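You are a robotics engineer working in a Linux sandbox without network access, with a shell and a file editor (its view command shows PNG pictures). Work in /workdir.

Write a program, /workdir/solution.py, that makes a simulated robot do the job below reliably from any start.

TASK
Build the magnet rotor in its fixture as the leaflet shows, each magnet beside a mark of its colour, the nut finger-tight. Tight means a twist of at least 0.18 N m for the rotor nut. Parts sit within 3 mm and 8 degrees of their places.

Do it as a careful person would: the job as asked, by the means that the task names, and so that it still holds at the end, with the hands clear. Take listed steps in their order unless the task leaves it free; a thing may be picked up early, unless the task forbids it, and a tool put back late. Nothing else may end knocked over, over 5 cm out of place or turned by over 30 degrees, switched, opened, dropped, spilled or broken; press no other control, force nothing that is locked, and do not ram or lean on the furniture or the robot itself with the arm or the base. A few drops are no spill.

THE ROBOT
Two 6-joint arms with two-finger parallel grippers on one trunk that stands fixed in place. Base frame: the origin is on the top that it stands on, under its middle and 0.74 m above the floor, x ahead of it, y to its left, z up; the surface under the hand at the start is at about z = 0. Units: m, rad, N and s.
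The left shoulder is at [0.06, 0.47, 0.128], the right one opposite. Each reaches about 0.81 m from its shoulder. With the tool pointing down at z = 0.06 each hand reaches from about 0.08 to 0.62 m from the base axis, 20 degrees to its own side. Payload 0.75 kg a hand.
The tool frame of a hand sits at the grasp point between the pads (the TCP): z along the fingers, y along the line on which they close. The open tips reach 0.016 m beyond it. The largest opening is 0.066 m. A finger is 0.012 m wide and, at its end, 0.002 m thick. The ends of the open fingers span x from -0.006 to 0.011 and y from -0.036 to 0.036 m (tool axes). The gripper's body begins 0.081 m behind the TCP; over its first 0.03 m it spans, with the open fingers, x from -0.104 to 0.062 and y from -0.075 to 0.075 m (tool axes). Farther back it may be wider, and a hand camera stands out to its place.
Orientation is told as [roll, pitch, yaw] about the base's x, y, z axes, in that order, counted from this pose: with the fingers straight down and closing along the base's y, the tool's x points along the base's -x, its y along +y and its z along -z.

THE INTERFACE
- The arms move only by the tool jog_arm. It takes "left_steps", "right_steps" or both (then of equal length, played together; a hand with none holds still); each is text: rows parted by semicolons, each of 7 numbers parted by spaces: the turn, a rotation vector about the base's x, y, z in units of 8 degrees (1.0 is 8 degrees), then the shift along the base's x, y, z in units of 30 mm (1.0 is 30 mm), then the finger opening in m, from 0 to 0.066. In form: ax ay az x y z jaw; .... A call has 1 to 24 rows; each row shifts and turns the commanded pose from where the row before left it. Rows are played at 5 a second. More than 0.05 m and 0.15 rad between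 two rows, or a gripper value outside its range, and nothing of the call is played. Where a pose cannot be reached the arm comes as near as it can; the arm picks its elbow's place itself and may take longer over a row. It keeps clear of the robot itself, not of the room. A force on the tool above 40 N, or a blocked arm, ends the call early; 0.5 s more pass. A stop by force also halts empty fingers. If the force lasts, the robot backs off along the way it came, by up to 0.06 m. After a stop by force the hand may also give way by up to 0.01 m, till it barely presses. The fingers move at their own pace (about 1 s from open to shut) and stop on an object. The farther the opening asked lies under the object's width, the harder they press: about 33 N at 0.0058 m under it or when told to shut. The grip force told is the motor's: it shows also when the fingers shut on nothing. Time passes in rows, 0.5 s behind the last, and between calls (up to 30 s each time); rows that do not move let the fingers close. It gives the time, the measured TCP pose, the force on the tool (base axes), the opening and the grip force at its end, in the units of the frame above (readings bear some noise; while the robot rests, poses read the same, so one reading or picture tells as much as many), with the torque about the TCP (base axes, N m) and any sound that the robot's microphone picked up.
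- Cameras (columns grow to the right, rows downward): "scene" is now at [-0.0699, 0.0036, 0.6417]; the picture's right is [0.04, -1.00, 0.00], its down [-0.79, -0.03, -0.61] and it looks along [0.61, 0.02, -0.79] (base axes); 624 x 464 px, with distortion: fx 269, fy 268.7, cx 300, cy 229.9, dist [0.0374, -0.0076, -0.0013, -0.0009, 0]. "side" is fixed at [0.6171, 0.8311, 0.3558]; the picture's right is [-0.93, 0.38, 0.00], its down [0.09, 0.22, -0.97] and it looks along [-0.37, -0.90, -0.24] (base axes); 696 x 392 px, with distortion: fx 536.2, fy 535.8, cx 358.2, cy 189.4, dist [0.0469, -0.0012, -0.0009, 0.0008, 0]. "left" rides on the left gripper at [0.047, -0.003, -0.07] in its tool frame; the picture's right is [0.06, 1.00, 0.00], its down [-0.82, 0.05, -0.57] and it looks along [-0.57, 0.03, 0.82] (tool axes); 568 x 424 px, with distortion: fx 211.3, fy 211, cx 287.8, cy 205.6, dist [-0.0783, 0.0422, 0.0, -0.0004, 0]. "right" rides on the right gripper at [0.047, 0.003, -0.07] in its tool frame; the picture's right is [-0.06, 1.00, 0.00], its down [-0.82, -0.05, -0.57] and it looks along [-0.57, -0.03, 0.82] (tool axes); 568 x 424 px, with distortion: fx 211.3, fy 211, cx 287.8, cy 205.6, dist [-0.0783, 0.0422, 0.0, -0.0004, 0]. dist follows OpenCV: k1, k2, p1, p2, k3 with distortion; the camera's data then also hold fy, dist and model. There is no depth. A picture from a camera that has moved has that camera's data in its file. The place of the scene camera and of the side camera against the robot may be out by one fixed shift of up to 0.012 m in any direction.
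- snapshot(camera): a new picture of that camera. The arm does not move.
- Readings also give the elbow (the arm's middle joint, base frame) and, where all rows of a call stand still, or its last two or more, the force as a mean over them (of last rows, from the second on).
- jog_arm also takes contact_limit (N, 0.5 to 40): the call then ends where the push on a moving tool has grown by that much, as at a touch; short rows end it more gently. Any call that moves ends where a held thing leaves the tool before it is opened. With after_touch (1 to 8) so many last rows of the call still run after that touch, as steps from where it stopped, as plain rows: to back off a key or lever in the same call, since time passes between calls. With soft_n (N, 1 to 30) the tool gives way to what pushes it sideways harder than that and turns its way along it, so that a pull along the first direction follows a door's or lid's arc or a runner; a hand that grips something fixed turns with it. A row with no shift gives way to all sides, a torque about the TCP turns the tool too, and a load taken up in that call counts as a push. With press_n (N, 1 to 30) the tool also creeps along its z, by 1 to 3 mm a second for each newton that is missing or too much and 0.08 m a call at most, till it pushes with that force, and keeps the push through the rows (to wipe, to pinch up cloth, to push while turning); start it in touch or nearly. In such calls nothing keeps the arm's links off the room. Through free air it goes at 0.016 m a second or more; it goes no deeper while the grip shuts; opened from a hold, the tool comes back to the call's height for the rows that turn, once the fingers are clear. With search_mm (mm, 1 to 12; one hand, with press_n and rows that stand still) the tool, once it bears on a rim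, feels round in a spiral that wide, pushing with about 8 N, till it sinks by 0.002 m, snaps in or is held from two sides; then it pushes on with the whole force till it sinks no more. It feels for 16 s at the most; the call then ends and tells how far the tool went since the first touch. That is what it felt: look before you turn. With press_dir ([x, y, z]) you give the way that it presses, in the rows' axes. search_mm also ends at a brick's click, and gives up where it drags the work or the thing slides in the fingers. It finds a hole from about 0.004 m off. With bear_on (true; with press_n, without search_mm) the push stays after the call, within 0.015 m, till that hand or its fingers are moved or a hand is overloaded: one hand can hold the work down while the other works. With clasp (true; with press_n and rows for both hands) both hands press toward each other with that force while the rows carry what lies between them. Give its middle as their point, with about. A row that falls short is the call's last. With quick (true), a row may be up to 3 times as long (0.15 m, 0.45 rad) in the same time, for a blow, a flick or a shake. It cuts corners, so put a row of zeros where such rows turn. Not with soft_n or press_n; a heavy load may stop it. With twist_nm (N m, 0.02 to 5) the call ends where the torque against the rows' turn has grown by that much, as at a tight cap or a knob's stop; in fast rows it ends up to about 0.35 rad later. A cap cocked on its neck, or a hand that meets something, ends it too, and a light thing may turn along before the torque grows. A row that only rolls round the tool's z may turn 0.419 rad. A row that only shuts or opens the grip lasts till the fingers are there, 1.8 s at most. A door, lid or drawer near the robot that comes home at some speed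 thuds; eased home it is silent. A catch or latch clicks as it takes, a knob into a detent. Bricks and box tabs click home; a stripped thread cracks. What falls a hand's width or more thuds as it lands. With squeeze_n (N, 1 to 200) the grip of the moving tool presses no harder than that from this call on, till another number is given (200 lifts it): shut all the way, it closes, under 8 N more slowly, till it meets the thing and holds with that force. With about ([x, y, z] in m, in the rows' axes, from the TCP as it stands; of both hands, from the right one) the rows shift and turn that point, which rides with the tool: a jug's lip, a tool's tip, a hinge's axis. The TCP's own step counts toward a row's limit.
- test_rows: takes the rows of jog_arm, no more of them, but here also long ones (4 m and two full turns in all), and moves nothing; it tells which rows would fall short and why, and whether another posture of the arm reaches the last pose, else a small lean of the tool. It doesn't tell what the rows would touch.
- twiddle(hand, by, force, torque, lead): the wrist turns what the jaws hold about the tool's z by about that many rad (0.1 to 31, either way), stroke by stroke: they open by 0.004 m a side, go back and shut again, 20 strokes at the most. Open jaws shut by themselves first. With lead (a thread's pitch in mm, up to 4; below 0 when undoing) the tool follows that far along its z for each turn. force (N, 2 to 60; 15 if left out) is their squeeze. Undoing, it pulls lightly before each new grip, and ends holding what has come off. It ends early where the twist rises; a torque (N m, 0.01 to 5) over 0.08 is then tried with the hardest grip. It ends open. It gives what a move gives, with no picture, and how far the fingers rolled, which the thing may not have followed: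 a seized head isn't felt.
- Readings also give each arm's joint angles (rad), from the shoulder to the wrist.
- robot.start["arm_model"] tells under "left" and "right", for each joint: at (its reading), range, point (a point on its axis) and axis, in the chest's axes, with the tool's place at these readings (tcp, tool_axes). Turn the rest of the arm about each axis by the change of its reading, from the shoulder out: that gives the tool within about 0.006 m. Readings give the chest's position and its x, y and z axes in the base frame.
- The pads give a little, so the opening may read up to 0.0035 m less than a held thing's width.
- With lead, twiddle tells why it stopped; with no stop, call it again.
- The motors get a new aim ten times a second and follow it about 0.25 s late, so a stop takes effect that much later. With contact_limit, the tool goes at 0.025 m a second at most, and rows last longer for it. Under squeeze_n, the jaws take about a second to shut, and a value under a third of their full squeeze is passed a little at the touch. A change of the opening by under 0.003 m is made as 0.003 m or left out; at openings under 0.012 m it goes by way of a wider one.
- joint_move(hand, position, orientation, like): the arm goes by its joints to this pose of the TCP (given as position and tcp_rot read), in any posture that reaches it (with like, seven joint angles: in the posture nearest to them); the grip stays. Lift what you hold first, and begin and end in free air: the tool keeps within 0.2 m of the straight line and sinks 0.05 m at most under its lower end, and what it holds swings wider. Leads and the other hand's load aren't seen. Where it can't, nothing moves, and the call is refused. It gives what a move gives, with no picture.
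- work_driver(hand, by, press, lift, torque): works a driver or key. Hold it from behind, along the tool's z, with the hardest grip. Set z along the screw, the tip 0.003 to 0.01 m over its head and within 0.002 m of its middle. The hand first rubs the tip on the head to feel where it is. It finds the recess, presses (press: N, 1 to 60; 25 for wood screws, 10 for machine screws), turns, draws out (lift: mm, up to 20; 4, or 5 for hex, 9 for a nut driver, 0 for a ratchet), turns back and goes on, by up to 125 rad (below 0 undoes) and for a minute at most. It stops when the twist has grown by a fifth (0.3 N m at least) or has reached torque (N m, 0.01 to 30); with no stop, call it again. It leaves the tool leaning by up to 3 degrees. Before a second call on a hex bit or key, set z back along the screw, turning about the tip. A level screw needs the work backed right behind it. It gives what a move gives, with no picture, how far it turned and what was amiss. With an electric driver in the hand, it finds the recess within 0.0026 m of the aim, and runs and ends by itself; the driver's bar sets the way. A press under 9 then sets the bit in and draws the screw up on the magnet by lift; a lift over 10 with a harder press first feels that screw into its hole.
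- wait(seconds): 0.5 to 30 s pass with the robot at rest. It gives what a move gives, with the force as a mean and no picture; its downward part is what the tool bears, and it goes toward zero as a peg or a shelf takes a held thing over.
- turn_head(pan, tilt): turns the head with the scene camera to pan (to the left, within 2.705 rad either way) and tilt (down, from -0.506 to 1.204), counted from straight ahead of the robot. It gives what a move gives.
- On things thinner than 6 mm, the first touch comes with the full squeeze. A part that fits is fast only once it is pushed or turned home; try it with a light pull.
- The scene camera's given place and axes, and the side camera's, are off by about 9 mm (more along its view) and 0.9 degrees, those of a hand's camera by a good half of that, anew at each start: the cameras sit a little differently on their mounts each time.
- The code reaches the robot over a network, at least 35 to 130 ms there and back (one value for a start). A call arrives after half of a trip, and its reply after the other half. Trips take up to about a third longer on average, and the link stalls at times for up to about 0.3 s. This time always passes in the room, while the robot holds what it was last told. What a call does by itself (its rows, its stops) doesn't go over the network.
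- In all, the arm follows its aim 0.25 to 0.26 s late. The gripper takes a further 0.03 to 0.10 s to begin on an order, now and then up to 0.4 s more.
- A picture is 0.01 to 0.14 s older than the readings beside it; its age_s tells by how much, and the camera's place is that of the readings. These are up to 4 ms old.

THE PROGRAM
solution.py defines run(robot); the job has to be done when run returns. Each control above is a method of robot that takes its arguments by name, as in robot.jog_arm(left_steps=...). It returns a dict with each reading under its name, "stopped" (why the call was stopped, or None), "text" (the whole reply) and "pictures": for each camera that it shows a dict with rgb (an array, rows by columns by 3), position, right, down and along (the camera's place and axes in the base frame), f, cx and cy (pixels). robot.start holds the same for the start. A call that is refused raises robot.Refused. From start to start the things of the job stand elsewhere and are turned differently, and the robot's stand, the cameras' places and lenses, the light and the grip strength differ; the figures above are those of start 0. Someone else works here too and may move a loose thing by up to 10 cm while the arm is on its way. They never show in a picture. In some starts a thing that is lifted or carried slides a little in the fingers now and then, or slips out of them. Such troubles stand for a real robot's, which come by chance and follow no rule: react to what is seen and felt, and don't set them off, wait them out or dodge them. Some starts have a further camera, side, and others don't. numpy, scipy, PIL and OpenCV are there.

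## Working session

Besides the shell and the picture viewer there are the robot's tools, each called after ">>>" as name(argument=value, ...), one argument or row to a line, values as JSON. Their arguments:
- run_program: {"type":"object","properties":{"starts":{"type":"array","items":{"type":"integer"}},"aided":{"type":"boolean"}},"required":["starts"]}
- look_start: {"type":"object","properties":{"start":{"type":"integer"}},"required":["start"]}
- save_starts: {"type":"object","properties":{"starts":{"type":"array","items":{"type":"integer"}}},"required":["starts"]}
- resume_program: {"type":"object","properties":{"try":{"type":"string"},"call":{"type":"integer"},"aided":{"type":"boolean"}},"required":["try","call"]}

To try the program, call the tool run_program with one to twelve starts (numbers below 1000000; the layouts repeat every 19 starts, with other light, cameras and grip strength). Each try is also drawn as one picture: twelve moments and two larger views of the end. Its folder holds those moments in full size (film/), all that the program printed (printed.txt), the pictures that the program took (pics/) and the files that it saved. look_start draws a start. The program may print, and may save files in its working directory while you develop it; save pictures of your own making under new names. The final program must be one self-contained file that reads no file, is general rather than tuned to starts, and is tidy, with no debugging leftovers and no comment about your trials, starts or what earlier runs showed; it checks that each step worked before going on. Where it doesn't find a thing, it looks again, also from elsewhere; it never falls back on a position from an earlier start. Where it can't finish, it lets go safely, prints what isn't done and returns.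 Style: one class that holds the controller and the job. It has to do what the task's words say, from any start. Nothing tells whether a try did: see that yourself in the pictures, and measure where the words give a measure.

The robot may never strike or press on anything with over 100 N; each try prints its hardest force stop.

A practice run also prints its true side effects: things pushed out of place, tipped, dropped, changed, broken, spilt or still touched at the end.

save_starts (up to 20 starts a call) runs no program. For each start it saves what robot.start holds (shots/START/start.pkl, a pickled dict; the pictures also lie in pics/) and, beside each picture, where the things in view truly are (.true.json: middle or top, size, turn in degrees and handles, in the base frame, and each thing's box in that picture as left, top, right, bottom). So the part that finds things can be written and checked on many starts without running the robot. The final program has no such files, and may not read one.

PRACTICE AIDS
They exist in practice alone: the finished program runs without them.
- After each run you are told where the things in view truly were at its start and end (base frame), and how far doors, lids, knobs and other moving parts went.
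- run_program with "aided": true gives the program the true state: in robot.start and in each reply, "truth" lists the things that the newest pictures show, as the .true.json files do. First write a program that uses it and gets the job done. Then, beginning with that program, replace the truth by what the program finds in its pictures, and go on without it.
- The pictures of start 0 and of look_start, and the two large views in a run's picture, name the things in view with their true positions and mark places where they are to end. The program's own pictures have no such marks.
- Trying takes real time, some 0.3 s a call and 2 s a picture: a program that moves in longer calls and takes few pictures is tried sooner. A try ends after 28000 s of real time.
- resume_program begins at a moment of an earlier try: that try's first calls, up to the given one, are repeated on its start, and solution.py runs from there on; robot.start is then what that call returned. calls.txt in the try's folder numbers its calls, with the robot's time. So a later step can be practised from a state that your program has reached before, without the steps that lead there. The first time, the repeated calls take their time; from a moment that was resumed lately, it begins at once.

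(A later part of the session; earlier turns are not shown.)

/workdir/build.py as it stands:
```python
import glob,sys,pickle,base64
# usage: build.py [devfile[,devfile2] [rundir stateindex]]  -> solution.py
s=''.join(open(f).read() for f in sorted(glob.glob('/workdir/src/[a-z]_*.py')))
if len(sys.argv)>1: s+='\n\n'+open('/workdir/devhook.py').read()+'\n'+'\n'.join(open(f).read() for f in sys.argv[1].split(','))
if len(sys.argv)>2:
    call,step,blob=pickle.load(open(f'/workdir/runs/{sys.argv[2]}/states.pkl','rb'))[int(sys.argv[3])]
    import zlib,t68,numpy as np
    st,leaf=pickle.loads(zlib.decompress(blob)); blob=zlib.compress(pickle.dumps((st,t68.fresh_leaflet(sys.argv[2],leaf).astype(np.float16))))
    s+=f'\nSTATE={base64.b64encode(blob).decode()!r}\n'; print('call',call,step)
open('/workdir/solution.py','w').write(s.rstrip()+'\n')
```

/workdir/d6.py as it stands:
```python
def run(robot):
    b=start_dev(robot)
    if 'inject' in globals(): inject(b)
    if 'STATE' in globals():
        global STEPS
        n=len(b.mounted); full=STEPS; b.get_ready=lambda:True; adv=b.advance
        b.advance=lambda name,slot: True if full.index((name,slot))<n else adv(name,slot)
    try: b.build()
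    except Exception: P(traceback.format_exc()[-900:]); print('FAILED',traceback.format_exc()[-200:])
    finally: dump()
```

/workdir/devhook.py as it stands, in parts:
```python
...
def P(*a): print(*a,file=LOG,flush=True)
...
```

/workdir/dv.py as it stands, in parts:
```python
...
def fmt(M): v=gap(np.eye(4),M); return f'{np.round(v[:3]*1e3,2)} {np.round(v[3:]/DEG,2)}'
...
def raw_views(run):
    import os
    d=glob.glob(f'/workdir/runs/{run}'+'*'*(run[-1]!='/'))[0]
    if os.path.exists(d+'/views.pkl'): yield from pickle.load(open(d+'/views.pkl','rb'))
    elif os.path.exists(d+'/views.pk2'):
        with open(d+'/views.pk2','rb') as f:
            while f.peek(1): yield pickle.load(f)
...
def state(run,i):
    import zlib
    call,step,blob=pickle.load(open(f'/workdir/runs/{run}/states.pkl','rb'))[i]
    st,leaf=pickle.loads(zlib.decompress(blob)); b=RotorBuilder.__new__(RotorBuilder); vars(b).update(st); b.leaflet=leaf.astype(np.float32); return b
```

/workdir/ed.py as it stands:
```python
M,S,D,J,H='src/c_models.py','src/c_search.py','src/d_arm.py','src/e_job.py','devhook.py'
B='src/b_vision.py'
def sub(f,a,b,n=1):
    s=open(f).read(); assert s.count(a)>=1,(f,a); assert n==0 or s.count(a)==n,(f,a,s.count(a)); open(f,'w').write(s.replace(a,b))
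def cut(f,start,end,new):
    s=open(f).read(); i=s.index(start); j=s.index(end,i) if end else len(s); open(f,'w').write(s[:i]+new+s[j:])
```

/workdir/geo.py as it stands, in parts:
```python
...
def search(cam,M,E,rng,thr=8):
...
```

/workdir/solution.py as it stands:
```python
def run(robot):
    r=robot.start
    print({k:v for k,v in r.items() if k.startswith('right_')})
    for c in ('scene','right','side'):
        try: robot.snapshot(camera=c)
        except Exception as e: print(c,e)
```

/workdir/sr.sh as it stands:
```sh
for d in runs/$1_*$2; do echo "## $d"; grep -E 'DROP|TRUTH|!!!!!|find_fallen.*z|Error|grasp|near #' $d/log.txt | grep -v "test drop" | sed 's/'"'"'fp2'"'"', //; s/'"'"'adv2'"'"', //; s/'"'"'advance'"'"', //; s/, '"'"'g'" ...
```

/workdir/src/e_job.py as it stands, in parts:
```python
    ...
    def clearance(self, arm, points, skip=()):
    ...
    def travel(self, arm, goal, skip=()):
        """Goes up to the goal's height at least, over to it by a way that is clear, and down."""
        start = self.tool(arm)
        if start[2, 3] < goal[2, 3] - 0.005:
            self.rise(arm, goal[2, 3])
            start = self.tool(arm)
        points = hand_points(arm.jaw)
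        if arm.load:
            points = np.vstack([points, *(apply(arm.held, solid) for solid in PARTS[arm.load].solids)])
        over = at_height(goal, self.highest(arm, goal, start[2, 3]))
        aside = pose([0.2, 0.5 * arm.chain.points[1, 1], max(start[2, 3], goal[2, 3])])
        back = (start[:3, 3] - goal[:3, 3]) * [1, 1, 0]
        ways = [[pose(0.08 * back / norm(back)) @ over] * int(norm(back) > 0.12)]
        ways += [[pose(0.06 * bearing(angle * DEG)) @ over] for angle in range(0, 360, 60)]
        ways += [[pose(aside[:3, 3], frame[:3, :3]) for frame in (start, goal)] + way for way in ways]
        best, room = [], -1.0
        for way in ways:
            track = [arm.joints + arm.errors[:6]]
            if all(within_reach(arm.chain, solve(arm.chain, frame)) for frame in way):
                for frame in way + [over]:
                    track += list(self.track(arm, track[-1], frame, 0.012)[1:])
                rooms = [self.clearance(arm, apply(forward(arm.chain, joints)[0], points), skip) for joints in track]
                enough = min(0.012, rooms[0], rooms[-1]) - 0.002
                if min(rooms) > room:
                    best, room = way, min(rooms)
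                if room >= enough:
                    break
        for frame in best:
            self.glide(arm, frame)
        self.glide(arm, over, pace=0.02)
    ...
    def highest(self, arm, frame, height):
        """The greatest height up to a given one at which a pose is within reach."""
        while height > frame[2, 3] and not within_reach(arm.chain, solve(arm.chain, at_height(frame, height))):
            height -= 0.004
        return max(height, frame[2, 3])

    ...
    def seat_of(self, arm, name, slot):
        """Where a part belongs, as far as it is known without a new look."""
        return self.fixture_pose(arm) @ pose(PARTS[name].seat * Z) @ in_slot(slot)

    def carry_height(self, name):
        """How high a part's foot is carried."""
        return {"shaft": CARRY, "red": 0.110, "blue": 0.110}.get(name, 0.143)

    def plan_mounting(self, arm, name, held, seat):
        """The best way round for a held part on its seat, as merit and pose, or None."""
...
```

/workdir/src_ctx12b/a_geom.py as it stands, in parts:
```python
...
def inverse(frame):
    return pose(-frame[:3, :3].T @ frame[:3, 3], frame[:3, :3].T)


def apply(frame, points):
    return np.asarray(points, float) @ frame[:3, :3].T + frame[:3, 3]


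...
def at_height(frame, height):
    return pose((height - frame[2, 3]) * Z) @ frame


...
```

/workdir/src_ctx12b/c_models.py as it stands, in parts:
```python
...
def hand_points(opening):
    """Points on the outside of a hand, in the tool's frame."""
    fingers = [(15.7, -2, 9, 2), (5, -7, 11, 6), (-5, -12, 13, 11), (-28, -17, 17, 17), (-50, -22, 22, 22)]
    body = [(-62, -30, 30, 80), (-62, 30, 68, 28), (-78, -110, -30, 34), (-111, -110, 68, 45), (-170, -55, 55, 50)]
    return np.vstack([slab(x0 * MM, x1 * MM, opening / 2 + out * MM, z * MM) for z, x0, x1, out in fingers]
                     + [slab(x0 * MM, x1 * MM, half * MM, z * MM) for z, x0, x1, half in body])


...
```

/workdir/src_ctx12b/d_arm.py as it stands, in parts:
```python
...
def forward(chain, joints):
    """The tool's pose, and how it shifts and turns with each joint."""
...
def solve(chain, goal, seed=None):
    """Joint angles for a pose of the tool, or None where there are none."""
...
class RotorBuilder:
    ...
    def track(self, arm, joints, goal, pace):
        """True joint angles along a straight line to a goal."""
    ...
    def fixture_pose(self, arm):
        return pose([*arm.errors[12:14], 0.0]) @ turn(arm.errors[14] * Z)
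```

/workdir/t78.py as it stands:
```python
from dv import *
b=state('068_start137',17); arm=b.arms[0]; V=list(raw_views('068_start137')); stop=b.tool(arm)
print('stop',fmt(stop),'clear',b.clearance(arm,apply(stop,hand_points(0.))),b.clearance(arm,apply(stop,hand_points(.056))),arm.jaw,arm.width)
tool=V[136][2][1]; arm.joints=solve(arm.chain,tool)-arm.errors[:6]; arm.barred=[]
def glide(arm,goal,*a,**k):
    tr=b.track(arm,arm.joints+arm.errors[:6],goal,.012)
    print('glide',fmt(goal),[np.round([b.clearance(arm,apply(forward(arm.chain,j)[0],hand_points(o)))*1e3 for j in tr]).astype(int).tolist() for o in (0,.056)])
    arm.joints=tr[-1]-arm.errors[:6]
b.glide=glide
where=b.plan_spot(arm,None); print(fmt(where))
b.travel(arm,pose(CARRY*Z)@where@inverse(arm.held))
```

```bash
cd /workdir && python - <<'E'
from ed import *
sub(J,"points = hand_points(arm.jaw)\n","points = hand_points(max(arm.jaw, arm.width))\n")
sub(J,"""for frame in (start, goal)] + way for way in ways]
""","""for frame in (start, goal)] + way for way in ways]
        ways += [[at_height(frame, self.highest(arm, frame, 0.2)) for frame in (start, over)]]
""")
E
grep -n "hand_points\|self.comfort(\|self.room(" src/*.py | cut -c1-170; python t78.py
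```

```text
src/c_models.py:339:def hand_points(opening):
src/c_models.py:439:    lift = max(lowest(name, where) + 0.0005 - apply(tool, hand_points(0.0))[:, 2].min(), 0.0)
src/e_job.py:123:        room = self.clearance(arm, np.vstack([apply(tool, hand_points(opening)) for tool in tools]), skip)
src/e_job.py:130:        return (self.comfort(arm, tools, opening, skip) or [0.0])[0]
src/e_job.py:138:        points = hand_points(max(arm.jaw, arm.width))
src/e_job.py:194:            if self.room(arm, [spot], OPEN) > 0.008:
src/e_job.py:209:            if not arm.knows_fixture or self.clearance(arm, apply(spot, hand_points(OPEN))) > 0.01:
src/e_job.py:241:            rating = self.comfort(arm, tools, item.width + 0.004, ("fixture", *PARTS))
src/e_job.py:252:            rating = self.comfort(arm, [tool, at_height(tool, max(HOVER - 0.02, tool[2, 3]))], approach_opening(item.width),
src/e_job.py:293:            rating = self.comfort(arm, tools, grip_width(name, held) + 0.012, (name,))
src/e_job.py:323:                rating = self.comfort(arm, tools, approach_opening(grip_width(name, arm.held)), (name,))
src/e_job.py:338:        tools = [tool for tool in tools if self.room(arm, [tool], OPEN, ("shaft",)) > 0.008]
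src/e_job.py:514:                if self.room(arm, [back] + way, opening, ("nut",)) > 0.002:
src/e_job.py:657:                points = apply(forward(arm.chain, following)[0], hand_points(0.04))
src/e_job.py:731:            if aside and self.room(arm, [spot], OPEN) < 0.005:
stop [242.7  -67.58  98.42] [-137.55   85.49   41.54] clear 0.012728770774289994 0.0035220441773863194 0.0 0.0554
[175.83 -46.44   0.  ] [0.   0.   0.32]
glide [421.47 -21.64  98.3 ] [-139.09   79.53   39.06] [[17, 19, 25, 33, 35, 35, 37], [17, 19, 25, 33, 35, 35, 37]]
glide [421.47 -21.64 192.  ] [-139.09   79.53   39.06] [[37, 43, 53, 60, 65, 70, 75, 77, 80], [37, 43, 43, 46, 47, 51, 54, 61, 65]]
glide [177.77 -50.62 200.  ] [-138.36   78.97   39.81] [[80, 76, 68, 60, 51, 46, 46, 47, 47, 47, 48, 48, 48, 49, 49, 55, 59, 66, 74, 83, 85, 86], [65, 57, 48, 45, 46, 46, 46, 46, 47, 47, 48, 48, 48, 49, 49, 49, 50, 57, 59, 66, 73, 84]]
glide [177.77 -50.62  98.3 ] [-138.36   78.97   39.81] [[86, 81, 78, 72, 61, 49, 38, 28, 28, 28], [84, 73, 71, 66, 60, 49, 38, 28, 28, 28]]
```

```bash
cd /workdir && grep -h -c "" /dev/null; grep "^!!!!!.*\(passed its limit\|blocked\)" runs/04[4-9]*/log.txt runs/0[56]*/log.txt | sed 's/the readings are from after the stop//; s/the commanded pose is now the measured one//; s/was stopped: stopped in//; s/the force on the tool passed its limit//; s/runs.//; s/log.txt:!!!!!//' | tr -d "'" | cut -c1-220
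```

```text
0
046_start91/ the right arm  row 7 (right hand):  at 40 N ();  [fp2, advance, fetch, pick_loose, g, travel, glide, play]
046_start91/ the right arm  row 2 (right hand):  at 43 N ();  [fp2, advance, fetch, pick_loose, g, travel, glide, play]
046_start91/ the right arm  row 2 (right hand):  at 44 N ();  [fp2, advance, fetch, pick_loose, g, travel, glide, play]
046_start91/ the right arm  row 3 (right hand):  at 44 N ();  [fp2, advance, fetch, pick_loose, g, travel, glide, play]
046_start91/ the right arm  row 3 (right hand):  at 45 N ();  [fp2, advance, fetch, pick_loose, g, travel, glide, play]
046_start91/ the right arm  row 3 (right hand):  at 54 N ();  [fp2, advance, fetch, pick_loose, g, travel, glide, play]
046_start91/ the right arm  row 3 (right hand):  at 43 N ();  [fp2, advance, fetch, pick_loose, g, travel, glide, play]
046_start96/ the right arm  row 4 (right hand):  at 44 N ();  [fp2, advance, fetch, pick_loose, g, travel, glide, play]
046_start96/ the right arm  row 2 (right hand):  at 43 N ();  [fp2, advance, fetch, pick_loose, g, travel, glide, play]
046_start96/ the right arm  row 2 (right hand):  at 42 N ();  [fp2, advance, fetch, pick_loose, g, travel, glide, play]
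046_start96/ the right arm  row 3 (right hand):  at 46 N ();  [fp2, advance, fetch, pick_loose, g, travel, glide, play]
046_start96/ the right arm  row 3 (right hand):  at 48 N ();  [fp2, advance, fetch, pick_loose, g, travel, glide, play]
046_start96/ the right arm  row 3 (right hand):  at 46 N ();  [fp2, advance, fetch, pick_loose, g, travel, glide, play]
046_start96/ the right arm  row 3 (right hand):  at 54 N ();  [fp2, advance, fetch, pick_loose, g, travel, glide, play]
046_start96/ the right arm  row 2 (right hand):  at 48 N ();  [fp2, advance, fetch, pick_loose, g, travel, glide, play]
046_start96/ the right arm  row 2 (right hand):  at 44 N ();  [fp2, advance, fetch, pick_loose, g, travel, glide, play]
046_start96/ the right arm  row 3 (right hand):  at 46 N ();  [fp2, advance, fetch, pick_loose, g, travel, glide, play]
046_start96/ the right arm  row 2 (right hand):  at 52 N ();  [fp2, advance, fetch, pick_loose, g, travel, glide, play]
046_start98/ the left arm  row 5 (left hand):  at 40 N ();  [fp2, advance, fetch, pick_loose, g, travel, glide, play]
060_start129/ the left arm  row 2 (left hand):  at 48 N ();  [fp2, advance, fetch, pick_loose, rs2, rescue, g, put_down, lo2, sink, gl2, nudge, play]
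060_start129/ the left arm  row 8 (left hand):  at 48 N ();  [fp2, advance, fetch, pick_loose, rs2, rescue, settle, glide, play]
068_start137/ the right arm  row 8 (right hand):  at 46 N ();  [fp2, advance, fetch, g, put_down, g, travel, glide, play]
```

```bash
cd /workdir && cat > d18.py <<'E'
def inject(b):
    tr=b.travel
    def tr2(arm,goal,skip=()):
        gl=b.glide; L=[]
        def gl2(arm,goal,*a,**k):
            pts=hand_points(max(arm.jaw,arm.width))
            if arm.load: pts=np.vstack([pts,*(apply(arm.held,s) for s in PARTS[arm.load].solids)])
            L.append([int(b.clearance(arm,apply(forward(arm.chain,j)[0],pts),skip)*1e3) for j in b.track(arm,arm.joints+arm.errors[:6],goal,.012)]); return gl(arm,goal,*a,**k)
        b.glide=gl2
        try: return tr(arm,goal,skip)
        finally:
            b.glide=gl
            if L and min(map(min,L))<9: P('   TIGHT',arm.side,arm.load,traceback.extract_stack()[-2].name,[(l[0],min(l),l[-1]) for l in L])
    b.travel=tr2
E
grep -n "travel(" src/e_job.py | grep -c skip; grep -n "travel(" src/e_job.py | cut -c1-150; python build.py d6.py,d18.py
```

```text
1
132:    def travel(self, arm, goal, skip=()):
182:                self.travel(arm, at_height(goal, 0.19))
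210:                self.travel(arm, spot if arm.knows_fixture else self.vantage(arm, spot))
403:            self.travel(arm, self.vantage(arm, guess @ inverse(held)))
440:        self.travel(arm, self.vantage(arm, tray @ pose(pockets[0]) @ inverse(held)))
465:            self.travel(arm, self.hover(arm, where @ inverse(held)))
501:            self.travel(arm, self.hover(arm, where @ inverse(held)))
530:            self.travel(arm, self.hover(arm, where @ inverse(held)))
591:        self.travel(arm, pose(CARRY * Z) @ where @ inverse(arm.held))
627:        self.travel(arm, at_height(seat, self.carry_height(name)) @ inverse(arm.held))
734:                self.travel(arm, spot)
```

```bash
cd /workdir && python - <<'E'
from ed import *
sub(J,"def travel(self, arm, goal, skip=()):","def travel(self, arm, goal):")
sub(J,"apply(forward(arm.chain, joints)[0], points), skip) for joints in track]","apply(forward(arm.chain, joints)[0], points)) for joints in track]")
E
sed -i 's/def tr2(arm,goal,skip=()):/def tr2(arm,goal):/; s/,pts),skip)/,pts))/; s/tr(arm,goal,skip)/tr(arm,goal)/' d18.py; python build.py d6.py,d18.py
```

```text
(no output)
```

>>> run_program(
  starts=[144,145,146,147,148,149,150,156,158,160,153,154],
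  aided=true,
)

```text
start 144: the program ran to its end; ended at 1137 s after 839 calls; force stops 0; side effects: none; picture: runs/070_start144/film.png
truly, at the start (base frame, m): collared shaft middle [0.436, 0.146, 0.06], turned -105.0 degrees; rotor core middle [0.376, -0.007, 0.02], turned 120.0 degrees; red magnet middle [0.199, -0.216, 0.026], turned -90.0 degrees; blue magnet middle [0.251, -0.216, 0.026], turned -90.0 degrees; red magnet middle [0.199, -0.26, 0.026], turned -90.0 degrees; blue magnet middle [0.251, -0.26, 0.026], turned -90.0 degrees; red magnet middle [0.199, -0.304, 0.026], turned -90.0 degrees; blue magnet middle [0.251, -0.304, 0.026], turned -90.0 degrees; balance ring middle [0.222, 0.046, 0.005], turned 9.0 degrees; rotor nut middle [0.418, -0.216, 0.006], turned 137.0 degrees; leaflet middle [0.598, -0.065, 0.133], turned -91.0 degrees
truly, at the end (base frame, m): collared shaft middle [0.26, -0.05, 0.07], turned -91.0 degrees; rotor core middle [0.26, -0.05, 0.078], turned -91.0 degrees; red magnet middle [0.271, -0.032, 0.078], turned 59.0 degrees; blue magnet middle [0.281, -0.05, 0.078], turned -1.0 degrees; red magnet middle [0.24, -0.05, 0.078], turned -1.0 degrees; blue magnet middle [0.25, -0.032, 0.078], turned -61.0 degrees; red magnet middle [0.271, -0.068, 0.078], turned -61.0 degrees; blue magnet middle [0.249, -0.069, 0.078], turned 59.0 degrees; balance ring middle [0.26, -0.05, 0.103], turned 8.0 degrees; rotor nut middle [0.26, -0.05, 0.113], turned -123.0 degrees
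Trouble: the right arm was stopped: stopped in row 6 (right hand): the held thing left the tool; the commanded pose is now the measured one
The rotor is built and its nut is tight.

start 145: the program ran to its end; ended at 1683 s after 1108 calls; force stops 0; side effects: none; picture: runs/070_start145/film.png
truly, at the start (base frame, m): collared shaft middle [0.401, 0.202, 0.06], turned 57.0 degrees; rotor core middle [0.111, 0.323, 0.02], turned -139.0 degrees; red magnet middle [0.249, -0.116, 0.026], turned -90.0 degrees; blue magnet middle [0.301, -0.116, 0.026], turned -90.0 degrees; red magnet middle [0.249, -0.16, 0.026], turned -90.0 degrees; blue magnet middle [0.301, -0.16, 0.026], turned -90.0 degrees; red magnet middle [0.249, -0.204, 0.026], turned -90.0 degrees; blue magnet middle [0.301, -0.204, 0.026], turned -90.0 degrees; balance ring middle [0.13, 0.154, 0.005], turned 129.0 degrees; rotor nut middle [0.409, 0.023, 0.006], turned -75.0 degrees; leaflet middle [0.587, 0.118, 0.133], turned -97.0 degrees
truly, at the end (base frame, m): collared shaft middle [0.31, 0.05, 0.07], turned -90.0 degrees; rotor core middle [0.31, 0.05, 0.078], turned -89.0 degrees; red magnet middle [0.321, 0.068, 0.078], turned -119.0 degrees; blue magnet middle [0.332, 0.05, 0.078], turned -179.0 degrees; red magnet middle [0.289, 0.049, 0.078], turned -180.0 degrees; blue magnet middle [0.3, 0.067, 0.078], turned -59.0 degrees; red magnet middle [0.321, 0.032, 0.078], turned 121.0 degrees; blue magnet middle [0.3, 0.031, 0.078], turned 61.0 degrees; balance ring middle [0.31, 0.049, 0.103], turned 149.0 degrees; rotor nut middle [0.31, 0.05, 0.113], turned -142.0 degrees
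Trouble: the left arm was stopped: stopped in row 7 (left hand): the held thing left the tool; the commanded pose is now the measured one
Trouble: the nut is no longer where it was
The rotor is built and its nut is tight.

start 146: the program ran to its end; ended at 976 s after 773 calls; force stops 0; side effects: none; picture: runs/070_start146/film.png
truly, at the start (base frame, m): collared shaft middle [0.124, -0.077, 0.06], turned 140.0 degrees; rotor core middle [0.16, 0.09, 0.02], turned 33.0 degrees; red magnet middle [0.149, -0.166, 0.026], turned -90.0 degrees; blue magnet middle [0.201, -0.166, 0.026], turned -90.0 degrees; red magnet middle [0.149, -0.21, 0.026], turned -90.0 degrees; blue magnet middle [0.201, -0.21, 0.026], turned -90.0 degrees; red magnet middle [0.149, -0.254, 0.026], turned -90.0 degrees; blue magnet middle [0.201, -0.254, 0.026], turned -90.0 degrees; balance ring middle [0.251, 0.236, 0.005], turned -158.0 degrees; rotor nut middle [0.25, -0.12, 0.006], turned 9.0 degrees; leaflet middle [0.5, -0.051, 0.133], turned -83.0 degrees
truly, at the end (base frame, m): collared shaft middle [0.21, 0.0, 0.07], turned -90.0 degrees; rotor core middle [0.21, 0.0, 0.078], turned -90.0 degrees; red magnet middle [0.221, 0.018, 0.078], turned 60.0 degrees; blue magnet middle [0.231, 0.0, 0.078], turned 0.0 degrees; red magnet middle [0.189, 0.0, 0.078], turned 0.0 degrees; blue magnet middle [0.2, 0.018, 0.078], turned -60.0 degrees; red magnet middle [0.221, -0.018, 0.078], turned -60.0 degrees; blue magnet middle [0.199, -0.018, 0.078], turned 60.0 degrees; balance ring middle [0.21, -0.001, 0.103], turned -138.0 degrees; rotor nut middle [0.21, 0.0, 0.113], turned 85.0 degrees
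Trouble: the right arm was stopped: stopped in row 5 (right hand): the held thing left the tool; the commanded pose is now the measured one
The rotor is built and its nut is tight.

start 147: the program ran to its end; ended at 1623 s after 1122 calls; force stops 0; side effects: none; picture: runs/070_start147/film.png
truly, at the start (base frame, m): collared shaft middle [0.344, 0.337, 0.06], turned 136.0 degrees; rotor core middle [0.177, 0.276, 0.02], turned 164.0 degrees; red magnet middle [0.199, -0.066, 0.026], turned -90.0 degrees; blue magnet middle [0.251, -0.066, 0.026], turned -90.0 degrees; red magnet middle [0.199, -0.11, 0.026], turned -90.0 degrees; blue magnet middle [0.251, -0.11, 0.026], turned -90.0 degrees; red magnet middle [0.199, -0.154, 0.026], turned -90.0 degrees; blue magnet middle [0.251, -0.154, 0.026], turned -90.0 degrees; balance ring middle [0.348, 0.12, 0.005], turned -126.0 degrees; rotor nut middle [0.348, 0.0, 0.006], turned 177.0 degrees; leaflet middle [0.6, 0.104, 0.133], turned -85.0 degrees
truly, at the end (base frame, m): collared shaft middle [0.26, 0.1, 0.07], turned -91.0 degrees; rotor core middle [0.26, 0.099, 0.078], turned -91.0 degrees; red magnet middle [0.271, 0.117, 0.078], turned -120.0 degrees; blue magnet middle [0.281, 0.099, 0.078], turned 179.0 degrees; red magnet middle [0.239, 0.1, 0.078], turned 179.0 degrees; blue magnet middle [0.25, 0.117, 0.078], turned 119.0 degrees; red magnet middle [0.271, 0.081, 0.078], turned 119.0 degrees; blue magnet middle [0.25, 0.081, 0.078], turned -120.0 degrees; balance ring middle [0.26, 0.1, 0.103], turned 171.0 degrees; rotor nut middle [0.26, 0.1, 0.113], turned 115.0 degrees
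Trouble: the fingers did not close on the red
Trouble: the red is not in sight
Trouble: the left arm was stopped: stopped in row 8 (left hand): the held thing left the tool; the commanded pose is now the measured one
The rotor is built and its nut is tight.

start 148: the program ran to its end; ended at 1041 s after 774 calls; force stops 0; side effects: none; picture: runs/070_start148/film.png
truly, at the start (base frame, m): collared shaft middle [0.155, 0.312, 0.06], turned -47.0 degrees; rotor core middle [0.241, 0.138, 0.02], turned -38.0 degrees; red magnet middle [0.049, -0.116, 0.026], turned -90.0 degrees; blue magnet middle [0.101, -0.116, 0.026], turned -90.0 degrees; red magnet middle [0.049, -0.16, 0.026], turned -90.0 degrees; blue magnet middle [0.101, -0.16, 0.026], turned -90.0 degrees; red magnet middle [0.049, -0.204, 0.026], turned -90.0 degrees; blue magnet middle [0.101, -0.204, 0.026], turned -90.0 degrees; balance ring middle [0.263, 0.343, 0.005], turned -169.0 degrees; rotor nut middle [0.175, 0.032, 0.006], turned -121.0 degrees; leaflet middle [0.439, 0.072, 0.133], turned -99.0 degrees
truly, at the end (base frame, m): collared shaft middle [0.11, 0.05, 0.07], turned -90.0 degrees; rotor core middle [0.11, 0.05, 0.078], turned -91.0 degrees; red magnet middle [0.121, 0.068, 0.078], turned -121.0 degrees; blue magnet middle [0.132, 0.049, 0.078], turned -1.0 degrees; red magnet middle [0.089, 0.05, 0.078], turned 179.0 degrees; blue magnet middle [0.1, 0.068, 0.078], turned -61.0 degrees; red magnet middle [0.121, 0.031, 0.078], turned 119.0 degrees; blue magnet middle [0.1, 0.032, 0.078], turned 59.0 degrees; balance ring middle [0.11, 0.05, 0.103], turned 158.0 degrees; rotor nut middle [0.11, 0.05, 0.113], turned -102.0 degrees; leaflet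 middle [0.439, 0.072, 0.133], turned -99.0 degrees
The rotor is built and its nut is tight.

start 149: the program ran to its end; ended at 1139 s after 839 calls; force stops 0; side effects: none; picture: runs/070_start149/film.png
truly, at the start (base frame, m): collared shaft middle [0.17, 0.04, 0.06], turned 102.0 degrees; rotor core middle [0.364, 0.017, 0.02], turned -31.0 degrees; red magnet middle [0.199, -0.266, 0.026], turned -90.0 degrees; blue magnet middle [0.251, -0.266, 0.026], turned -90.0 degrees; red magnet middle [0.199, -0.31, 0.026], turned -90.0 degrees; blue magnet middle [0.251, -0.31, 0.026], turned -90.0 degrees; red magnet middle [0.199, -0.354, 0.026], turned -90.0 degrees; blue magnet middle [0.251, -0.354, 0.026], turned -90.0 degrees; balance ring middle [0.318, 0.17, 0.005], turned -35.0 degrees; rotor nut middle [0.265, -0.227, 0.006], turned -27.0 degrees
truly, at the end (base frame, m): collared shaft middle [0.26, -0.1, 0.07], turned -91.0 degrees; rotor core middle [0.26, -0.101, 0.078], turned -91.0 degrees; red magnet middle [0.271, -0.083, 0.078], turned 59.0 degrees; red magnet middle [0.239, -0.1, 0.078], turned -1.0 degrees; blue magnet middle [0.249, -0.082, 0.078], turned -61.0 degrees; red magnet middle [0.27, -0.119, 0.078], turned -61.0 degrees; blue magnet middle [0.249, -0.118, 0.078], turned 59.0 degrees; balance ring middle [0.26, -0.101, 0.103], turned -19.0 degrees; rotor nut middle [0.26, -0.1, 0.113], turned 96.0 degrees
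The rotor is built and its nut is tight.

start 150: the program ran to its end; ended at 1012 s after 748 calls; force stops 0; side effects: none; picture: runs/070_start150/film.png
truly, at the start (base frame, m): collared shaft middle [0.232, 0.233, 0.06], turned 118.0 degrees; rotor core middle [0.133, 0.32, 0.02], turned -144.0 degrees; red magnet middle [0.099, -0.216, 0.026], turned -90.0 degrees; blue magnet middle [0.151, -0.216, 0.026], turned -90.0 degrees; red magnet middle [0.099, -0.26, 0.026], turned -90.0 degrees; blue magnet middle [0.151, -0.26, 0.026], turned -90.0 degrees; red magnet middle [0.099, -0.304, 0.026], turned -90.0 degrees; blue magnet middle [0.151, -0.304, 0.026], turned -90.0 degrees; balance ring middle [0.071, 0.125, 0.005], turned 120.0 degrees; rotor nut middle [0.211, -0.309, 0.006], turned 39.0 degrees; leaflet middle [0.403, -0.104, 0.133], turned -79.0 degrees
truly, at the end (base frame, m): collared shaft middle [0.16, -0.05, 0.07], turned -91.0 degrees; rotor core middle [0.16, -0.05, 0.078], turned -91.0 degrees; red magnet middle [0.139, -0.05, 0.078], turned -1.0 degrees; blue magnet middle [0.15, -0.032, 0.078], turned -61.0 degrees; red magnet middle [0.17, -0.068, 0.078], turned -61.0 degrees; blue magnet middle [0.149, -0.068, 0.078], turned 59.0 degrees; balance ring middle [0.16, -0.05, 0.103], turned 24.0 degrees; rotor nut middle [0.16, -0.05, 0.113], turned 115.0 degrees; leaflet middle [0.403, -0.104, 0.133], turned -79.0 degrees
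The rotor is built and its nut is tight.

start 156: the program ran to its end; ended at 1188 s after 919 calls; force stops 0; side effects: none; picture: runs/070_start156/film.png
truly, at the start (base frame, m): collared shaft middle [0.433, 0.143, 0.06], turned -127.0 degrees; rotor core middle [0.311, 0.261, 0.02], turned 79.0 degrees; red magnet middle [0.249, -0.216, 0.026], turned -90.0 degrees; blue magnet middle [0.301, -0.216, 0.026], turned -90.0 degrees; red magnet middle [0.249, -0.26, 0.026], turned -90.0 degrees; blue magnet middle [0.301, -0.26, 0.026], turned -90.0 degrees; red magnet middle [0.249, -0.304, 0.026], turned -90.0 degrees; blue magnet middle [0.301, -0.304, 0.026], turned -90.0 degrees; balance ring middle [0.414, -0.017, 0.005], turned 2.0 degrees; rotor nut middle [0.378, -0.237, 0.006], turned -126.0 degrees; leaflet middle [0.608, 0.058, 0.133], turned -89.0 degrees
truly, at the end (base frame, m): collared shaft middle [0.31, -0.05, 0.07], turned -91.0 degrees; rotor core middle [0.31, -0.05, 0.078], turned -90.0 degrees; red magnet middle [0.321, -0.032, 0.078], turned 60.0 degrees; blue magnet middle [0.331, -0.05, 0.078], turned 0.0 degrees; red magnet middle [0.289, -0.05, 0.078], turned 0.0 degrees; blue magnet middle [0.3, -0.032, 0.078], turned -60.0 degrees; red magnet middle [0.321, -0.069, 0.078], turned -60.0 degrees; blue magnet middle [0.3, -0.068, 0.078], turned -120.0 degrees; balance ring middle [0.31, -0.05, 0.103], turned -12.0 degrees; rotor nut middle [0.31, -0.05, 0.113], turned -82.0 degrees
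The rotor is built and its nut is tight.

start 158: the program ran to its end; ended at 1076 s after 833 calls; force stops 0; side effects: none; picture: runs/070_start158/film.png
truly, at the start (base frame, m): collared shaft middle [0.404, 0.146, 0.06], turned 32.0 degrees; rotor core middle [0.417, -0.032, 0.02], turned -18.0 degrees; red magnet middle [0.249, -0.166, 0.026], turned -90.0 degrees; blue magnet middle [0.301, -0.166, 0.026], turned -90.0 degrees; red magnet middle [0.249, -0.21, 0.026], turned -90.0 degrees; blue magnet middle [0.301, -0.21, 0.026], turned -90.0 degrees; red magnet middle [0.249, -0.254, 0.026], turned -90.0 degrees; blue magnet middle [0.301, -0.254, 0.026], turned -90.0 degrees; balance ring middle [0.359, 0.395, 0.005], turned 118.0 degrees; rotor nut middle [0.48, -0.234, 0.006], turned -174.0 degrees; leaflet middle [0.621, 0.08, 0.133], turned -92.0 degrees
truly, at the end (base frame, m): collared shaft middle [0.31, 0.0, 0.07], turned -91.0 degrees; rotor core middle [0.31, 0.0, 0.078], turned -91.0 degrees; red magnet middle [0.321, 0.018, 0.078], turned -121.0 degrees; blue magnet middle [0.331, 0.0, 0.078], turned 179.0 degrees; red magnet middle [0.289, 0.0, 0.078], turned 0.0 degrees; blue magnet middle [0.3, 0.018, 0.078], turned -61.0 degrees; red magnet middle [0.321, -0.018, 0.078], turned -61.0 degrees; blue magnet middle [0.3, -0.018, 0.078], turned -121.0 degrees; balance ring middle [0.31, -0.001, 0.103], turned 103.0 degrees; rotor nut middle [0.31, 0.0, 0.113], turned -142.0 degrees
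Trouble: the ring is no longer where it was
The rotor is built and its nut is tight.

start 160: the program ran to its end; ended at 1657 s after 1151 calls; force stops 0; side effects: none; picture: runs/070_start160/film.png
truly, at the start (base frame, m): collared shaft middle [0.439, 0.186, 0.06], turned 159.0 degrees; rotor core middle [0.516, 0.294, 0.02], turned -58.0 degrees; red magnet middle [0.299, -0.116, 0.026], turned -90.0 degrees; blue magnet middle [0.351, -0.116, 0.026], turned -90.0 degrees; red magnet middle [0.299, -0.16, 0.026], turned -90.0 degrees; blue magnet middle [0.351, -0.16, 0.026], turned -90.0 degrees; red magnet middle [0.299, -0.204, 0.026], turned -90.0 degrees; blue magnet middle [0.351, -0.204, 0.026], turned -90.0 degrees; balance ring middle [0.141, 0.152, 0.005], turned 32.0 degrees; rotor nut middle [0.416, -0.176, 0.006], turned -136.0 degrees; leaflet middle [0.657, -0.004, 0.133], turned -76.0 degrees
truly, at the end (base frame, m): collared shaft middle [0.36, 0.05, 0.07], turned -93.0 degrees; rotor core middle [0.36, 0.05, 0.078], turned -93.0 degrees; red magnet middle [0.371, 0.068, 0.078], turned -122.0 degrees; blue magnet middle [0.381, 0.049, 0.078], turned 177.0 degrees; red magnet middle [0.339, 0.051, 0.078], turned 177.0 degrees; blue magnet middle [0.35, 0.068, 0.078], turned -63.0 degrees; red magnet middle [0.369, 0.031, 0.078], turned -63.0 degrees; blue magnet middle [0.349, 0.032, 0.078], turned -123.0 degrees; balance ring middle [0.36, 0.05, 0.103], turned -155.0 degrees; rotor nut middle [0.36, 0.05, 0.113], turned -143.0 degrees
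Trouble: the ring is no longer where it was
The rotor is built and its nut is tight.

start 153: the program ran to its end; ended at 997 s after 758 calls; force stops 0; side effects: none; picture: runs/070_start153/film.png
truly, at the start (base frame, m): collared shaft middle [0.179, 0.198, 0.066], turned -153.0 degrees; rotor core middle [-0.075, 0.245, 0.02], turned 172.0 degrees; red magnet middle [0.099, -0.116, 0.026], turned -90.0 degrees; blue magnet middle [0.151, -0.116, 0.026], turned -90.0 degrees; red magnet middle [0.099, -0.16, 0.026], turned -90.0 degrees; blue magnet middle [0.151, -0.16, 0.026], turned -90.0 degrees; red magnet middle [0.099, -0.204, 0.026], turned -90.0 degrees; blue magnet middle [0.151, -0.204, 0.026], turned -90.0 degrees; balance ring middle [0.29, 0.099, 0.005], turned -122.0 degrees; rotor nut middle [0.109, -0.056, 0.006], turned -108.0 degrees; leaflet middle [0.501, -0.052, 0.133], turned -99.0 degrees
truly, at the end (base frame, m): collared shaft middle [0.16, 0.05, 0.07], turned -90.0 degrees; rotor core middle [0.16, 0.05, 0.078], turned -90.0 degrees; red magnet middle [0.171, 0.068, 0.078], turned -120.0 degrees; blue magnet middle [0.182, 0.05, 0.078], turned 0.0 degrees; red magnet middle [0.14, 0.05, 0.078], turned -1.0 degrees; blue magnet middle [0.15, 0.068, 0.078], turned -60.0 degrees; red magnet middle [0.171, 0.031, 0.078], turned -60.0 degrees; blue magnet middle [0.15, 0.032, 0.078], turned 60.0 degrees; balance ring middle [0.16, 0.05, 0.103], turned -137.0 degrees; rotor nut middle [0.16, 0.05, 0.113], turned -62.0 degrees
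The rotor is built and its nut is tight.

start 154: the program ran to its end; ended at 1014 s after 753 calls; force stops 0; side effects: none; picture: runs/070_start154/film.png
truly, at the start (base frame, m): collared shaft middle [0.227, 0.152, 0.06], turned 60.0 degrees; rotor core middle [0.244, 0.243, 0.02], turned -19.0 degrees; red magnet middle [0.049, -0.166, 0.026], turned -90.0 degrees; blue magnet middle [0.101, -0.166, 0.026], turned -90.0 degrees; red magnet middle [0.049, -0.21, 0.026], turned -90.0 degrees; blue magnet middle [0.101, -0.21, 0.026], turned -90.0 degrees; red magnet middle [0.049, -0.254, 0.026], turned -90.0 degrees; blue magnet middle [0.101, -0.254, 0.026], turned -90.0 degrees; balance ring middle [0.252, -0.007, 0.005], turned -12.0 degrees; rotor nut middle [0.227, -0.234, 0.006], turned -161.0 degrees
truly, at the end (base frame, m): collared shaft middle [0.11, 0.0, 0.07], turned -92.0 degrees; rotor core middle [0.11, 0.0, 0.078], turned -92.0 degrees; red magnet middle [0.121, 0.018, 0.078], turned -121.0 degrees; blue magnet middle [0.131, -0.001, 0.078], turned -1.0 degrees; red magnet middle [0.089, 0.0, 0.078], turned 179.0 degrees; blue magnet middle [0.1, 0.018, 0.078], turned -62.0 degrees; red magnet middle [0.12, -0.019, 0.078], turned 119.0 degrees; blue magnet middle [0.099, -0.018, 0.078], turned -122.0 degrees; balance ring middle [0.11, 0.0, 0.103], turned 148.0 degrees; rotor nut middle [0.11, 0.0, 0.113], turned 175.0 degrees; leaflet middle [0.44, -0.059, 0.133], turned -82.0 degrees
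Trouble: the right arm was stopped: stopped in row 5 (right hand): the held thing left the tool; the commanded pose is now the measured one
The rotor is built and its nut is tight.
```

```bash
cd /workdir && rm -rf src_ctx12c && cp -r src src_ctx12c; grep TIGHT runs/070_*/log.txt | sed 's/runs.070_start//; s/.log.txt://' | cut -c1-150; for s in 149 150; do grep -E "sight_fitted (red|blue)" runs/070_start$s/log.txt | tr '\n' ';'; echo; done; grep -B9 -A26 "did not close on the red" runs/070_start147/log.txt | cut -c1-240
```

```text
144   TIGHT right red mount [(31, 31, 62), (63, 12, 35), (34, 8, 9)]
144   TIGHT right ring mount [(4, 4, 45), (48, 15, 16)]
145   TIGHT left core mount [(0, 0, 38), (36, 36, 40), (39, 7, 17)]
145   TIGHT left red mount [(31, 31, 78), (76, 8, 35), (35, 9, 9)]
145   TIGHT left blue mount [(30, 30, 74), (74, 65, 75), (74, 74, 78), (78, 19, 48), (43, 8, 8)]
146   TIGHT left core mount [(6, 6, 68), (67, 11, 17)]
147   TIGHT left red mount [(38, 38, 44), (44, 17, 35), (34, 8, 8)]
147   TIGHT left red mount [(31, 31, 31), (32, 32, 57), (57, 8, 8)]
147   TIGHT left red mount [(34, 34, 34), (34, 34, 44), (45, 7, 9)]
147   TIGHT left blue mount [(37, 37, 49), (48, 11, 47), (48, 7, 7)]
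147   TIGHT left None put_down [(6, 6, 26), (26, 26, 49), (50, 50, 61)]
148   TIGHT right red mount [(27, 27, 27), (26, 14, 14), (17, 1, 9)]
148   TIGHT right red mount [(34, 34, 62), (60, 60, 83), (83, 83, 87), (88, 14, 14), (13, 2, 9)]
148   TIGHT right red mount [(36, 36, 62), (62, 10, 30), (30, 8, 8)]
148   TIGHT right blue mount [(33, 33, 62), (63, 63, 83), (83, 83, 85), (84, 0, 0), (1, 0, 9)]
148   TIGHT right blue mount [(59, 59, 87), (87, 87, 105), (105, 20, 23), (13, 8, 8)]
149   TIGHT right red mount [(33, 33, 62), (62, 12, 35), (35, 8, 9)]
149   TIGHT right red mount [(33, 33, 55), (55, 48, 48), (45, 8, 8)]
150   TIGHT left core mount [(13, 13, 38), (38, 37, 37), (33, 5, 17)]
150   TIGHT right red mount [(32, 32, 62), (62, 11, 35), (34, 8, 9)]
150   TIGHT right red mount [(3, 3, 15), (15, 15, 54), (53, 9, 9)]
153   TIGHT left shaft mount [(7, 7, 34), (34, 34, 43), (43, 38, 41)]
154   TIGHT right red mount [(32, 32, 58), (58, 58, 74), (75, 72, 72), (73, 33, 35), (33, 8, 9)]
154   TIGHT right red mount [(33, 33, 62), (62, 62, 76), (76, 76, 80), (81, 6, 14), (14, 1, 9)]
154   TIGHT right red mount [(37, 37, 62), (62, 38, 38), (34, 8, 8)]
156   TIGHT right red mount [(33, 33, 62), (62, 12, 35), (35, 8, 9)]
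158   TIGHT right red mount [(32, 32, 62), (63, 63, 63), (66, 63, 63), (64, 14, 14), (16, 0, 9)]
158   TIGHT left ring mount [(92, 92, 92), (97, 41, 41), (35, 7, 15)]
160   TIGHT left red mount [(55, 55, 96), (97, 97, 97), (98, 24, 24), (25, 7, 9)]
160   TIGHT left blue mount [(54, 54, 94), (95, 8, 35), (35, 9, 9)]
390 sight_fitted red h 2.0;444 sight_fitted red h 2.0;495 sight_fitted red h 2.0;544 sight_fitted blue h 0.0;622 sight_fitted blue h -2.0;680 sight_fitted blue h 2.0;
312 sight_fitted red h 2.0;369 sight_fitted red h 0.0;433 sight_fitted red h 2.0;499 sight_fitted blue h 0.0;562 sight_fitted blue h -2.0;615 sight_fitted blue h 2.0;
649 sight #103 l core_edges2 q0.93 [0.1 0.2 0. ] [ 0.2 -0.1  0.7]
655 sink red (-1.6,-2.4,48.4|0) (-0.9,-0.8,46.7|1) (0.2,-0.4,45.7|2) (0.2,-0.5,44.3|2) (0.6,0.4,43.0|0) (0.7,0.4,42.0|1) F13 e1.42
663 sink red (0.7,0.4,42.0|1) (0.8,0.1,41.7|2) (0.7,0.9,39.6|1) (0.1,0.8,38.5|3) (0.2,0.5,38.1|3) (0.4,0.1,37.6|3) (0.6,-0.1,35.7|3) (0.3,-0.1,34.8|4) (0.1,0.6,32.5|1) F2 e1.45
666 sink red (0.1,0.6,32.5|1) (0.2,0.6,29.6|3) (-0.1,0.2,27.3|4) (0.1,0.2,23.8|4) F4 e1.48
----- red 5 [9]
673 sight #104 l core_edges2 q0.98 [ 0.1 -0.1  0.1] [-0.2 -0.5  1.3]
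673 sight_fitted red h 8.0
684 sink None (-0.4,0.6,25.0|-3) (-0.0,-0.3,23.3|1) (0.9,-1.7,21.2|4) (0.4,-0.9,16.8|4) (-0.0,-0.2,12.3|4) (0.4,-0.7,9.9|4) (-0.3,0.2,5.5|4) F4 e1.50
688 sink None (-0.3,0.2,5.5|4) (0.3,-0.1,5.0|5) (0.8,-0.1,3.3|4) (0.8,-0.2,1.4|5) (2.0,-1.3,1.2|11) F14 e1.50
!!!!! the fingers did not close on the red ['fp2', 'advance', 'regrip', 'g', 'grasp']
===== red 5 [10]
!!!!! the red is not in sight ['fp2', 'advance', 'fetch', 'g', 'survey']
===== red 5 [11]
776 sight #105 l core_edges2 q0.98 [ 0. -0.  0.] [0.  0.  1.4]
776 sight_fitted red h 2.0
===== blue 0 [12]
776 plan_pick blue right direct=False lean 0
   jump [-0.  -0.   0.2 -0.8  0.4 -0. ] now [-0.4  0.1  0.3 -2.5  1.7  0.3] [264.  95.]
796 sight #106 r tray_edges q0.92 [ 4.8 -6.7 -0.1] [0.2 0.2 0.1]
800 sight #107 r magnet_edgesblue0.016 q1.00 [ 2.3 -0.1 -5.3] [-1.5  0.2 -0.1]
802 sight #108 r magnet_edgesblue0.016 q0.94 [ 5.1 -1.5 -8.6] [-1.1  0.3  0.6]
804 sink None (-1.2,-0.1,14.5|5) (-2.4,1.1,10.9|5) (-0.8,0.0,7.4|4) F5 e1.61
808 sink None (-0.8,0.0,7.4|4) (-1.1,-0.4,4.4|4) (-0.0,0.3,2.8|5) (0.1,0.3,1.4|4) (0.0,0.2,0.3|4) F5 e1.62
811 held #109 blue q0.82 w4.0 [ 0.6 -0.1 -0. ] [-0.1 -1.  -0.1]
816 held #110 blue q0.97 w4.0 [0. 0. 0.] [ 0. -0.  0.]
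819 held #111 blue q0.97 w4.0 [ 0. -0.  0.] [ 0.  0. -0.]
827 sink blue (0.1,-0.2,9.3|5) (0.0,-0.2,7.2|5) (-0.1,-0.5,5.4|4) (0.1,-0.9,2.4|3) (-0.0,-1.0,1.5|3) (-0.0,-0.6,-0.1|6) (-0.1,0.1,-0.1|9) (0.2,0.7,0.0|12) F12 e1.52
834 put_down {'nut': array([366.,  16.]), 'blue': array([140.,   1.])}
834 plan_pick blue left direct=True lean 0
850 sight #112 l magnet_edgesblue q0.90 [ 0.8 -0.1 -2.5] [ 0.3  0.1 -1.5]
850 find_fallen #113 blue None
850 plan_pick blue left direct=True lean 0
874 sight #114 l magnet_edgesblue q0.87 [ 0.1  0.2 -3. ] [-1.2  1.2  2. ]
876 sight #115 l magnet_edgesblue q1.00 [-0.9 -0.6  1.9] [-1.  -1.   1.6]
878 sink None (0.5,0.7,15.0|4) (-1.1,-0.4,10.3|3) (-1.0,0.0,7.7|4) F4 e1.37
883 sink None (-1.0,0.0,7.7|4) (-1.3,-0.1,5.4|5) (-0.3,-0.3,4.2|4) (-0.4,-0.1,2.0|4) (-0.2,-0.6,0.6|4) (-0.2,0.3,-1.2|4) F4 e1.38
```

```bash
cd /workdir && cat > t79.py <<'E'
from dv import *
import re
for run,pat in (('070_start158','(16, 0, 9)'),('070_start148','(17, 1, 9)'),('070_start148','(84, 0, 0)'),('070_start154','(14, 1, 9)'),('070_start150','(33, 5, 17)')):
    L=open(f'runs/{run}/log.txt').read().split('\n'); i=next(k for k,l in enumerate(L) if pat in l)
    head=[l for l in L[:i] if l.startswith(('=====','-----'))][-1]; _,name,slot,idx=head.split(); slot=eval(slot)
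    n=int(re.search(r'#(\d+)',[l for l in L[:i] if ' held #' in l][-1]).group(1))
    b=state(run,int(idx[1:-1])+1); arm=b.arms['left' in L[i]]; V=list(raw_views(run)); ph,tool=V[n][2]; del V
    if name in COLOURS: tool=at_height(tool,b.highest(arm,tool,.125))
    arm.held=inverse(V_t:=list(raw_views(run))[n][2][1])@ph; arm.load=name; arm.jaw=0; arm.width=PARTS[name].width; arm.joints=solve(arm.chain,tool)-arm.errors[:6]
    def glide(arm,goal,*a,**k):
        tr=b.track(arm,arm.joints+arm.errors[:6],goal,.012); P=np.vstack([hand_points(arm.width),*(apply(arm.held,s) for s in PARTS[name].solids)])
        c=[b.clearance(arm,apply(forward(arm.chain,j)[0],P)) for j in tr]; j=tr[np.argmin(c)]; W=apply(forward(arm.chain,j)[0],P); w=np.argmin([b.clearance(arm,p[None]) for p in W])
        print('  glide',fmt(goal),round(min(c)*1e3),'hand pt',np.round(P[w]*1e3),'at',np.round(W[w]*1e3)); arm.joints=tr[-1]-arm.errors[:6]
    b.glide=glide; seat=b.plan_mounting(arm,name,arm.held,b.seat_of(arm,name,slot))[1]; goal=at_height(seat,b.carry_height(name))@inverse(arm.held)
    print(run,name,slot,np.round(b.fixture_pose(arm)[:2,3]*1e3),'highest',b.highest(arm,goal,.2),b.highest(arm,tool,.2)); b.travel(arm,goal)
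E
python t79.py
```

```text
070_start158 red 1 [304.   1.] highest 0.15999999999999998 0.2
  glide [ 245.04 -165.75  155.75] [  -0.39 -179.52    0.3 ] 32 hand pt [-7. -3. 46.] at [ 251. -169.   79.]
  glide [ 200.   -235.    155.75] [  -0.39 -179.52    0.3 ] 63 hand pt [-7.  2. 46.] at [ 206. -233.  110.]
  glide [ 200.   -235.    155.75] [ -47.53 -173.32   -0.54] 63 hand pt [-7.  2. 46.] at [ 206. -233.  110.]
  glide [346.94 -33.93 155.75] [ -47.53 -173.32   -0.54] 15 hand pt [11.  2. 46.] at [338. -26. 110.]
  glide [316.94  18.03 155.75] [ -47.53 -173.32   -0.54] 1 hand pt [11. -3. 46.] at [316.   5. 110.]
070_start148 red 1 [112.  53.] highest 0.176 0.2
  glide [  53.87 -109.99  154.85] [ -1.57 179.96  -0.02] 28 hand pt [ 30.  80. -62.] at [ 22. -31. 187.]
  glide [  53.87 -109.99  200.  ] [ -1.57 179.96  -0.02] 28 hand pt [ 30.  80. -62.] at [ 22. -31. 217.]
  glide [125.37  69.23 176.  ] [ 47.69 173.47   0.1 ] 3 hand pt [13. -2. 45.] at [109.  63. 133.]
  glide [125.37  69.23 154.85] [ 47.69 173.47   0.1 ] 9 hand pt [ 9. -5. 16.] at [115.  70. 139.]
070_start148 blue 2 [114.  53.] highest 0.172 0.2
  glide [ 105.65 -156.45  155.21] [ -4.31 179.39  -0.05] 33 hand pt [12. -3. 45.] at [  94. -160.   80.]
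  glide [ 200.   -235.05  155.21] [ -4.31 179.39  -0.05] 63 hand pt [12. -3. 45.] at [  94. -160.  110.]
  glide [ 200.   -235.05  155.21] [-47.02 173.75  -0.33] 83 hand pt [12.  2. 45.] at [ 188. -233.  110.]
  glide [ 75.72  20.59 155.21] [-47.02 173.75  -0.33] 0 hand pt [  68.   45. -111.] at [  5.   4. 266.]
  glide [105.72  72.55 155.21] [-47.02 173.75  -0.33] 1 hand pt [ 68.  28. -62.] at [  3.  11. 217.]
070_start154 red 3 [117.  10.] highest 0.2 0.2
  glide [  50.26 -197.81  155.34] [-179.68    0.53   -0.4 ] 33 hand pt [-7.  3. 45.] at [  43. -200.   80.]
  glide [ 200.   -235.    155.34] [-179.68    0.53   -0.4 ] 63 hand pt [-7.  3. 45.] at [  43. -200.  110.]
  glide [ 200.   -235.    155.34] [-128.36  125.37    0.56] 75 hand pt [-7.  3. 45.] at [ 193. -234.  110.]
  glide [ 78.97 -67.17 155.34] [-128.36  125.37    0.56] 22 hand pt [-30.  80. -62.] at [ -2. -40. 217.]
  glide [ 96.15  10.96 155.34] [-128.36  125.37    0.56] 1 hand pt [-30.  80. -62.] at [  5.  -6. 217.]
070_start150 core None [163. -50.] highest 0.2 0.2
  glide [137.35 320.95 176.86] [ -82.83 -159.78    0.19] 13 hand pt [  68.   19. -111.] at [114. 388. 168.]
  glide [158.51  29.95 176.86] [  -0.62 -179.63   -0.05] 38 hand pt [ -2. -31.  16.] at [160.  -1. 161.]
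  glide [164.31 -49.84 176.86] [  -0.62 -179.63   -0.05] 13 hand pt [-23. -16.  34.] at [185. -43. 143.]
```

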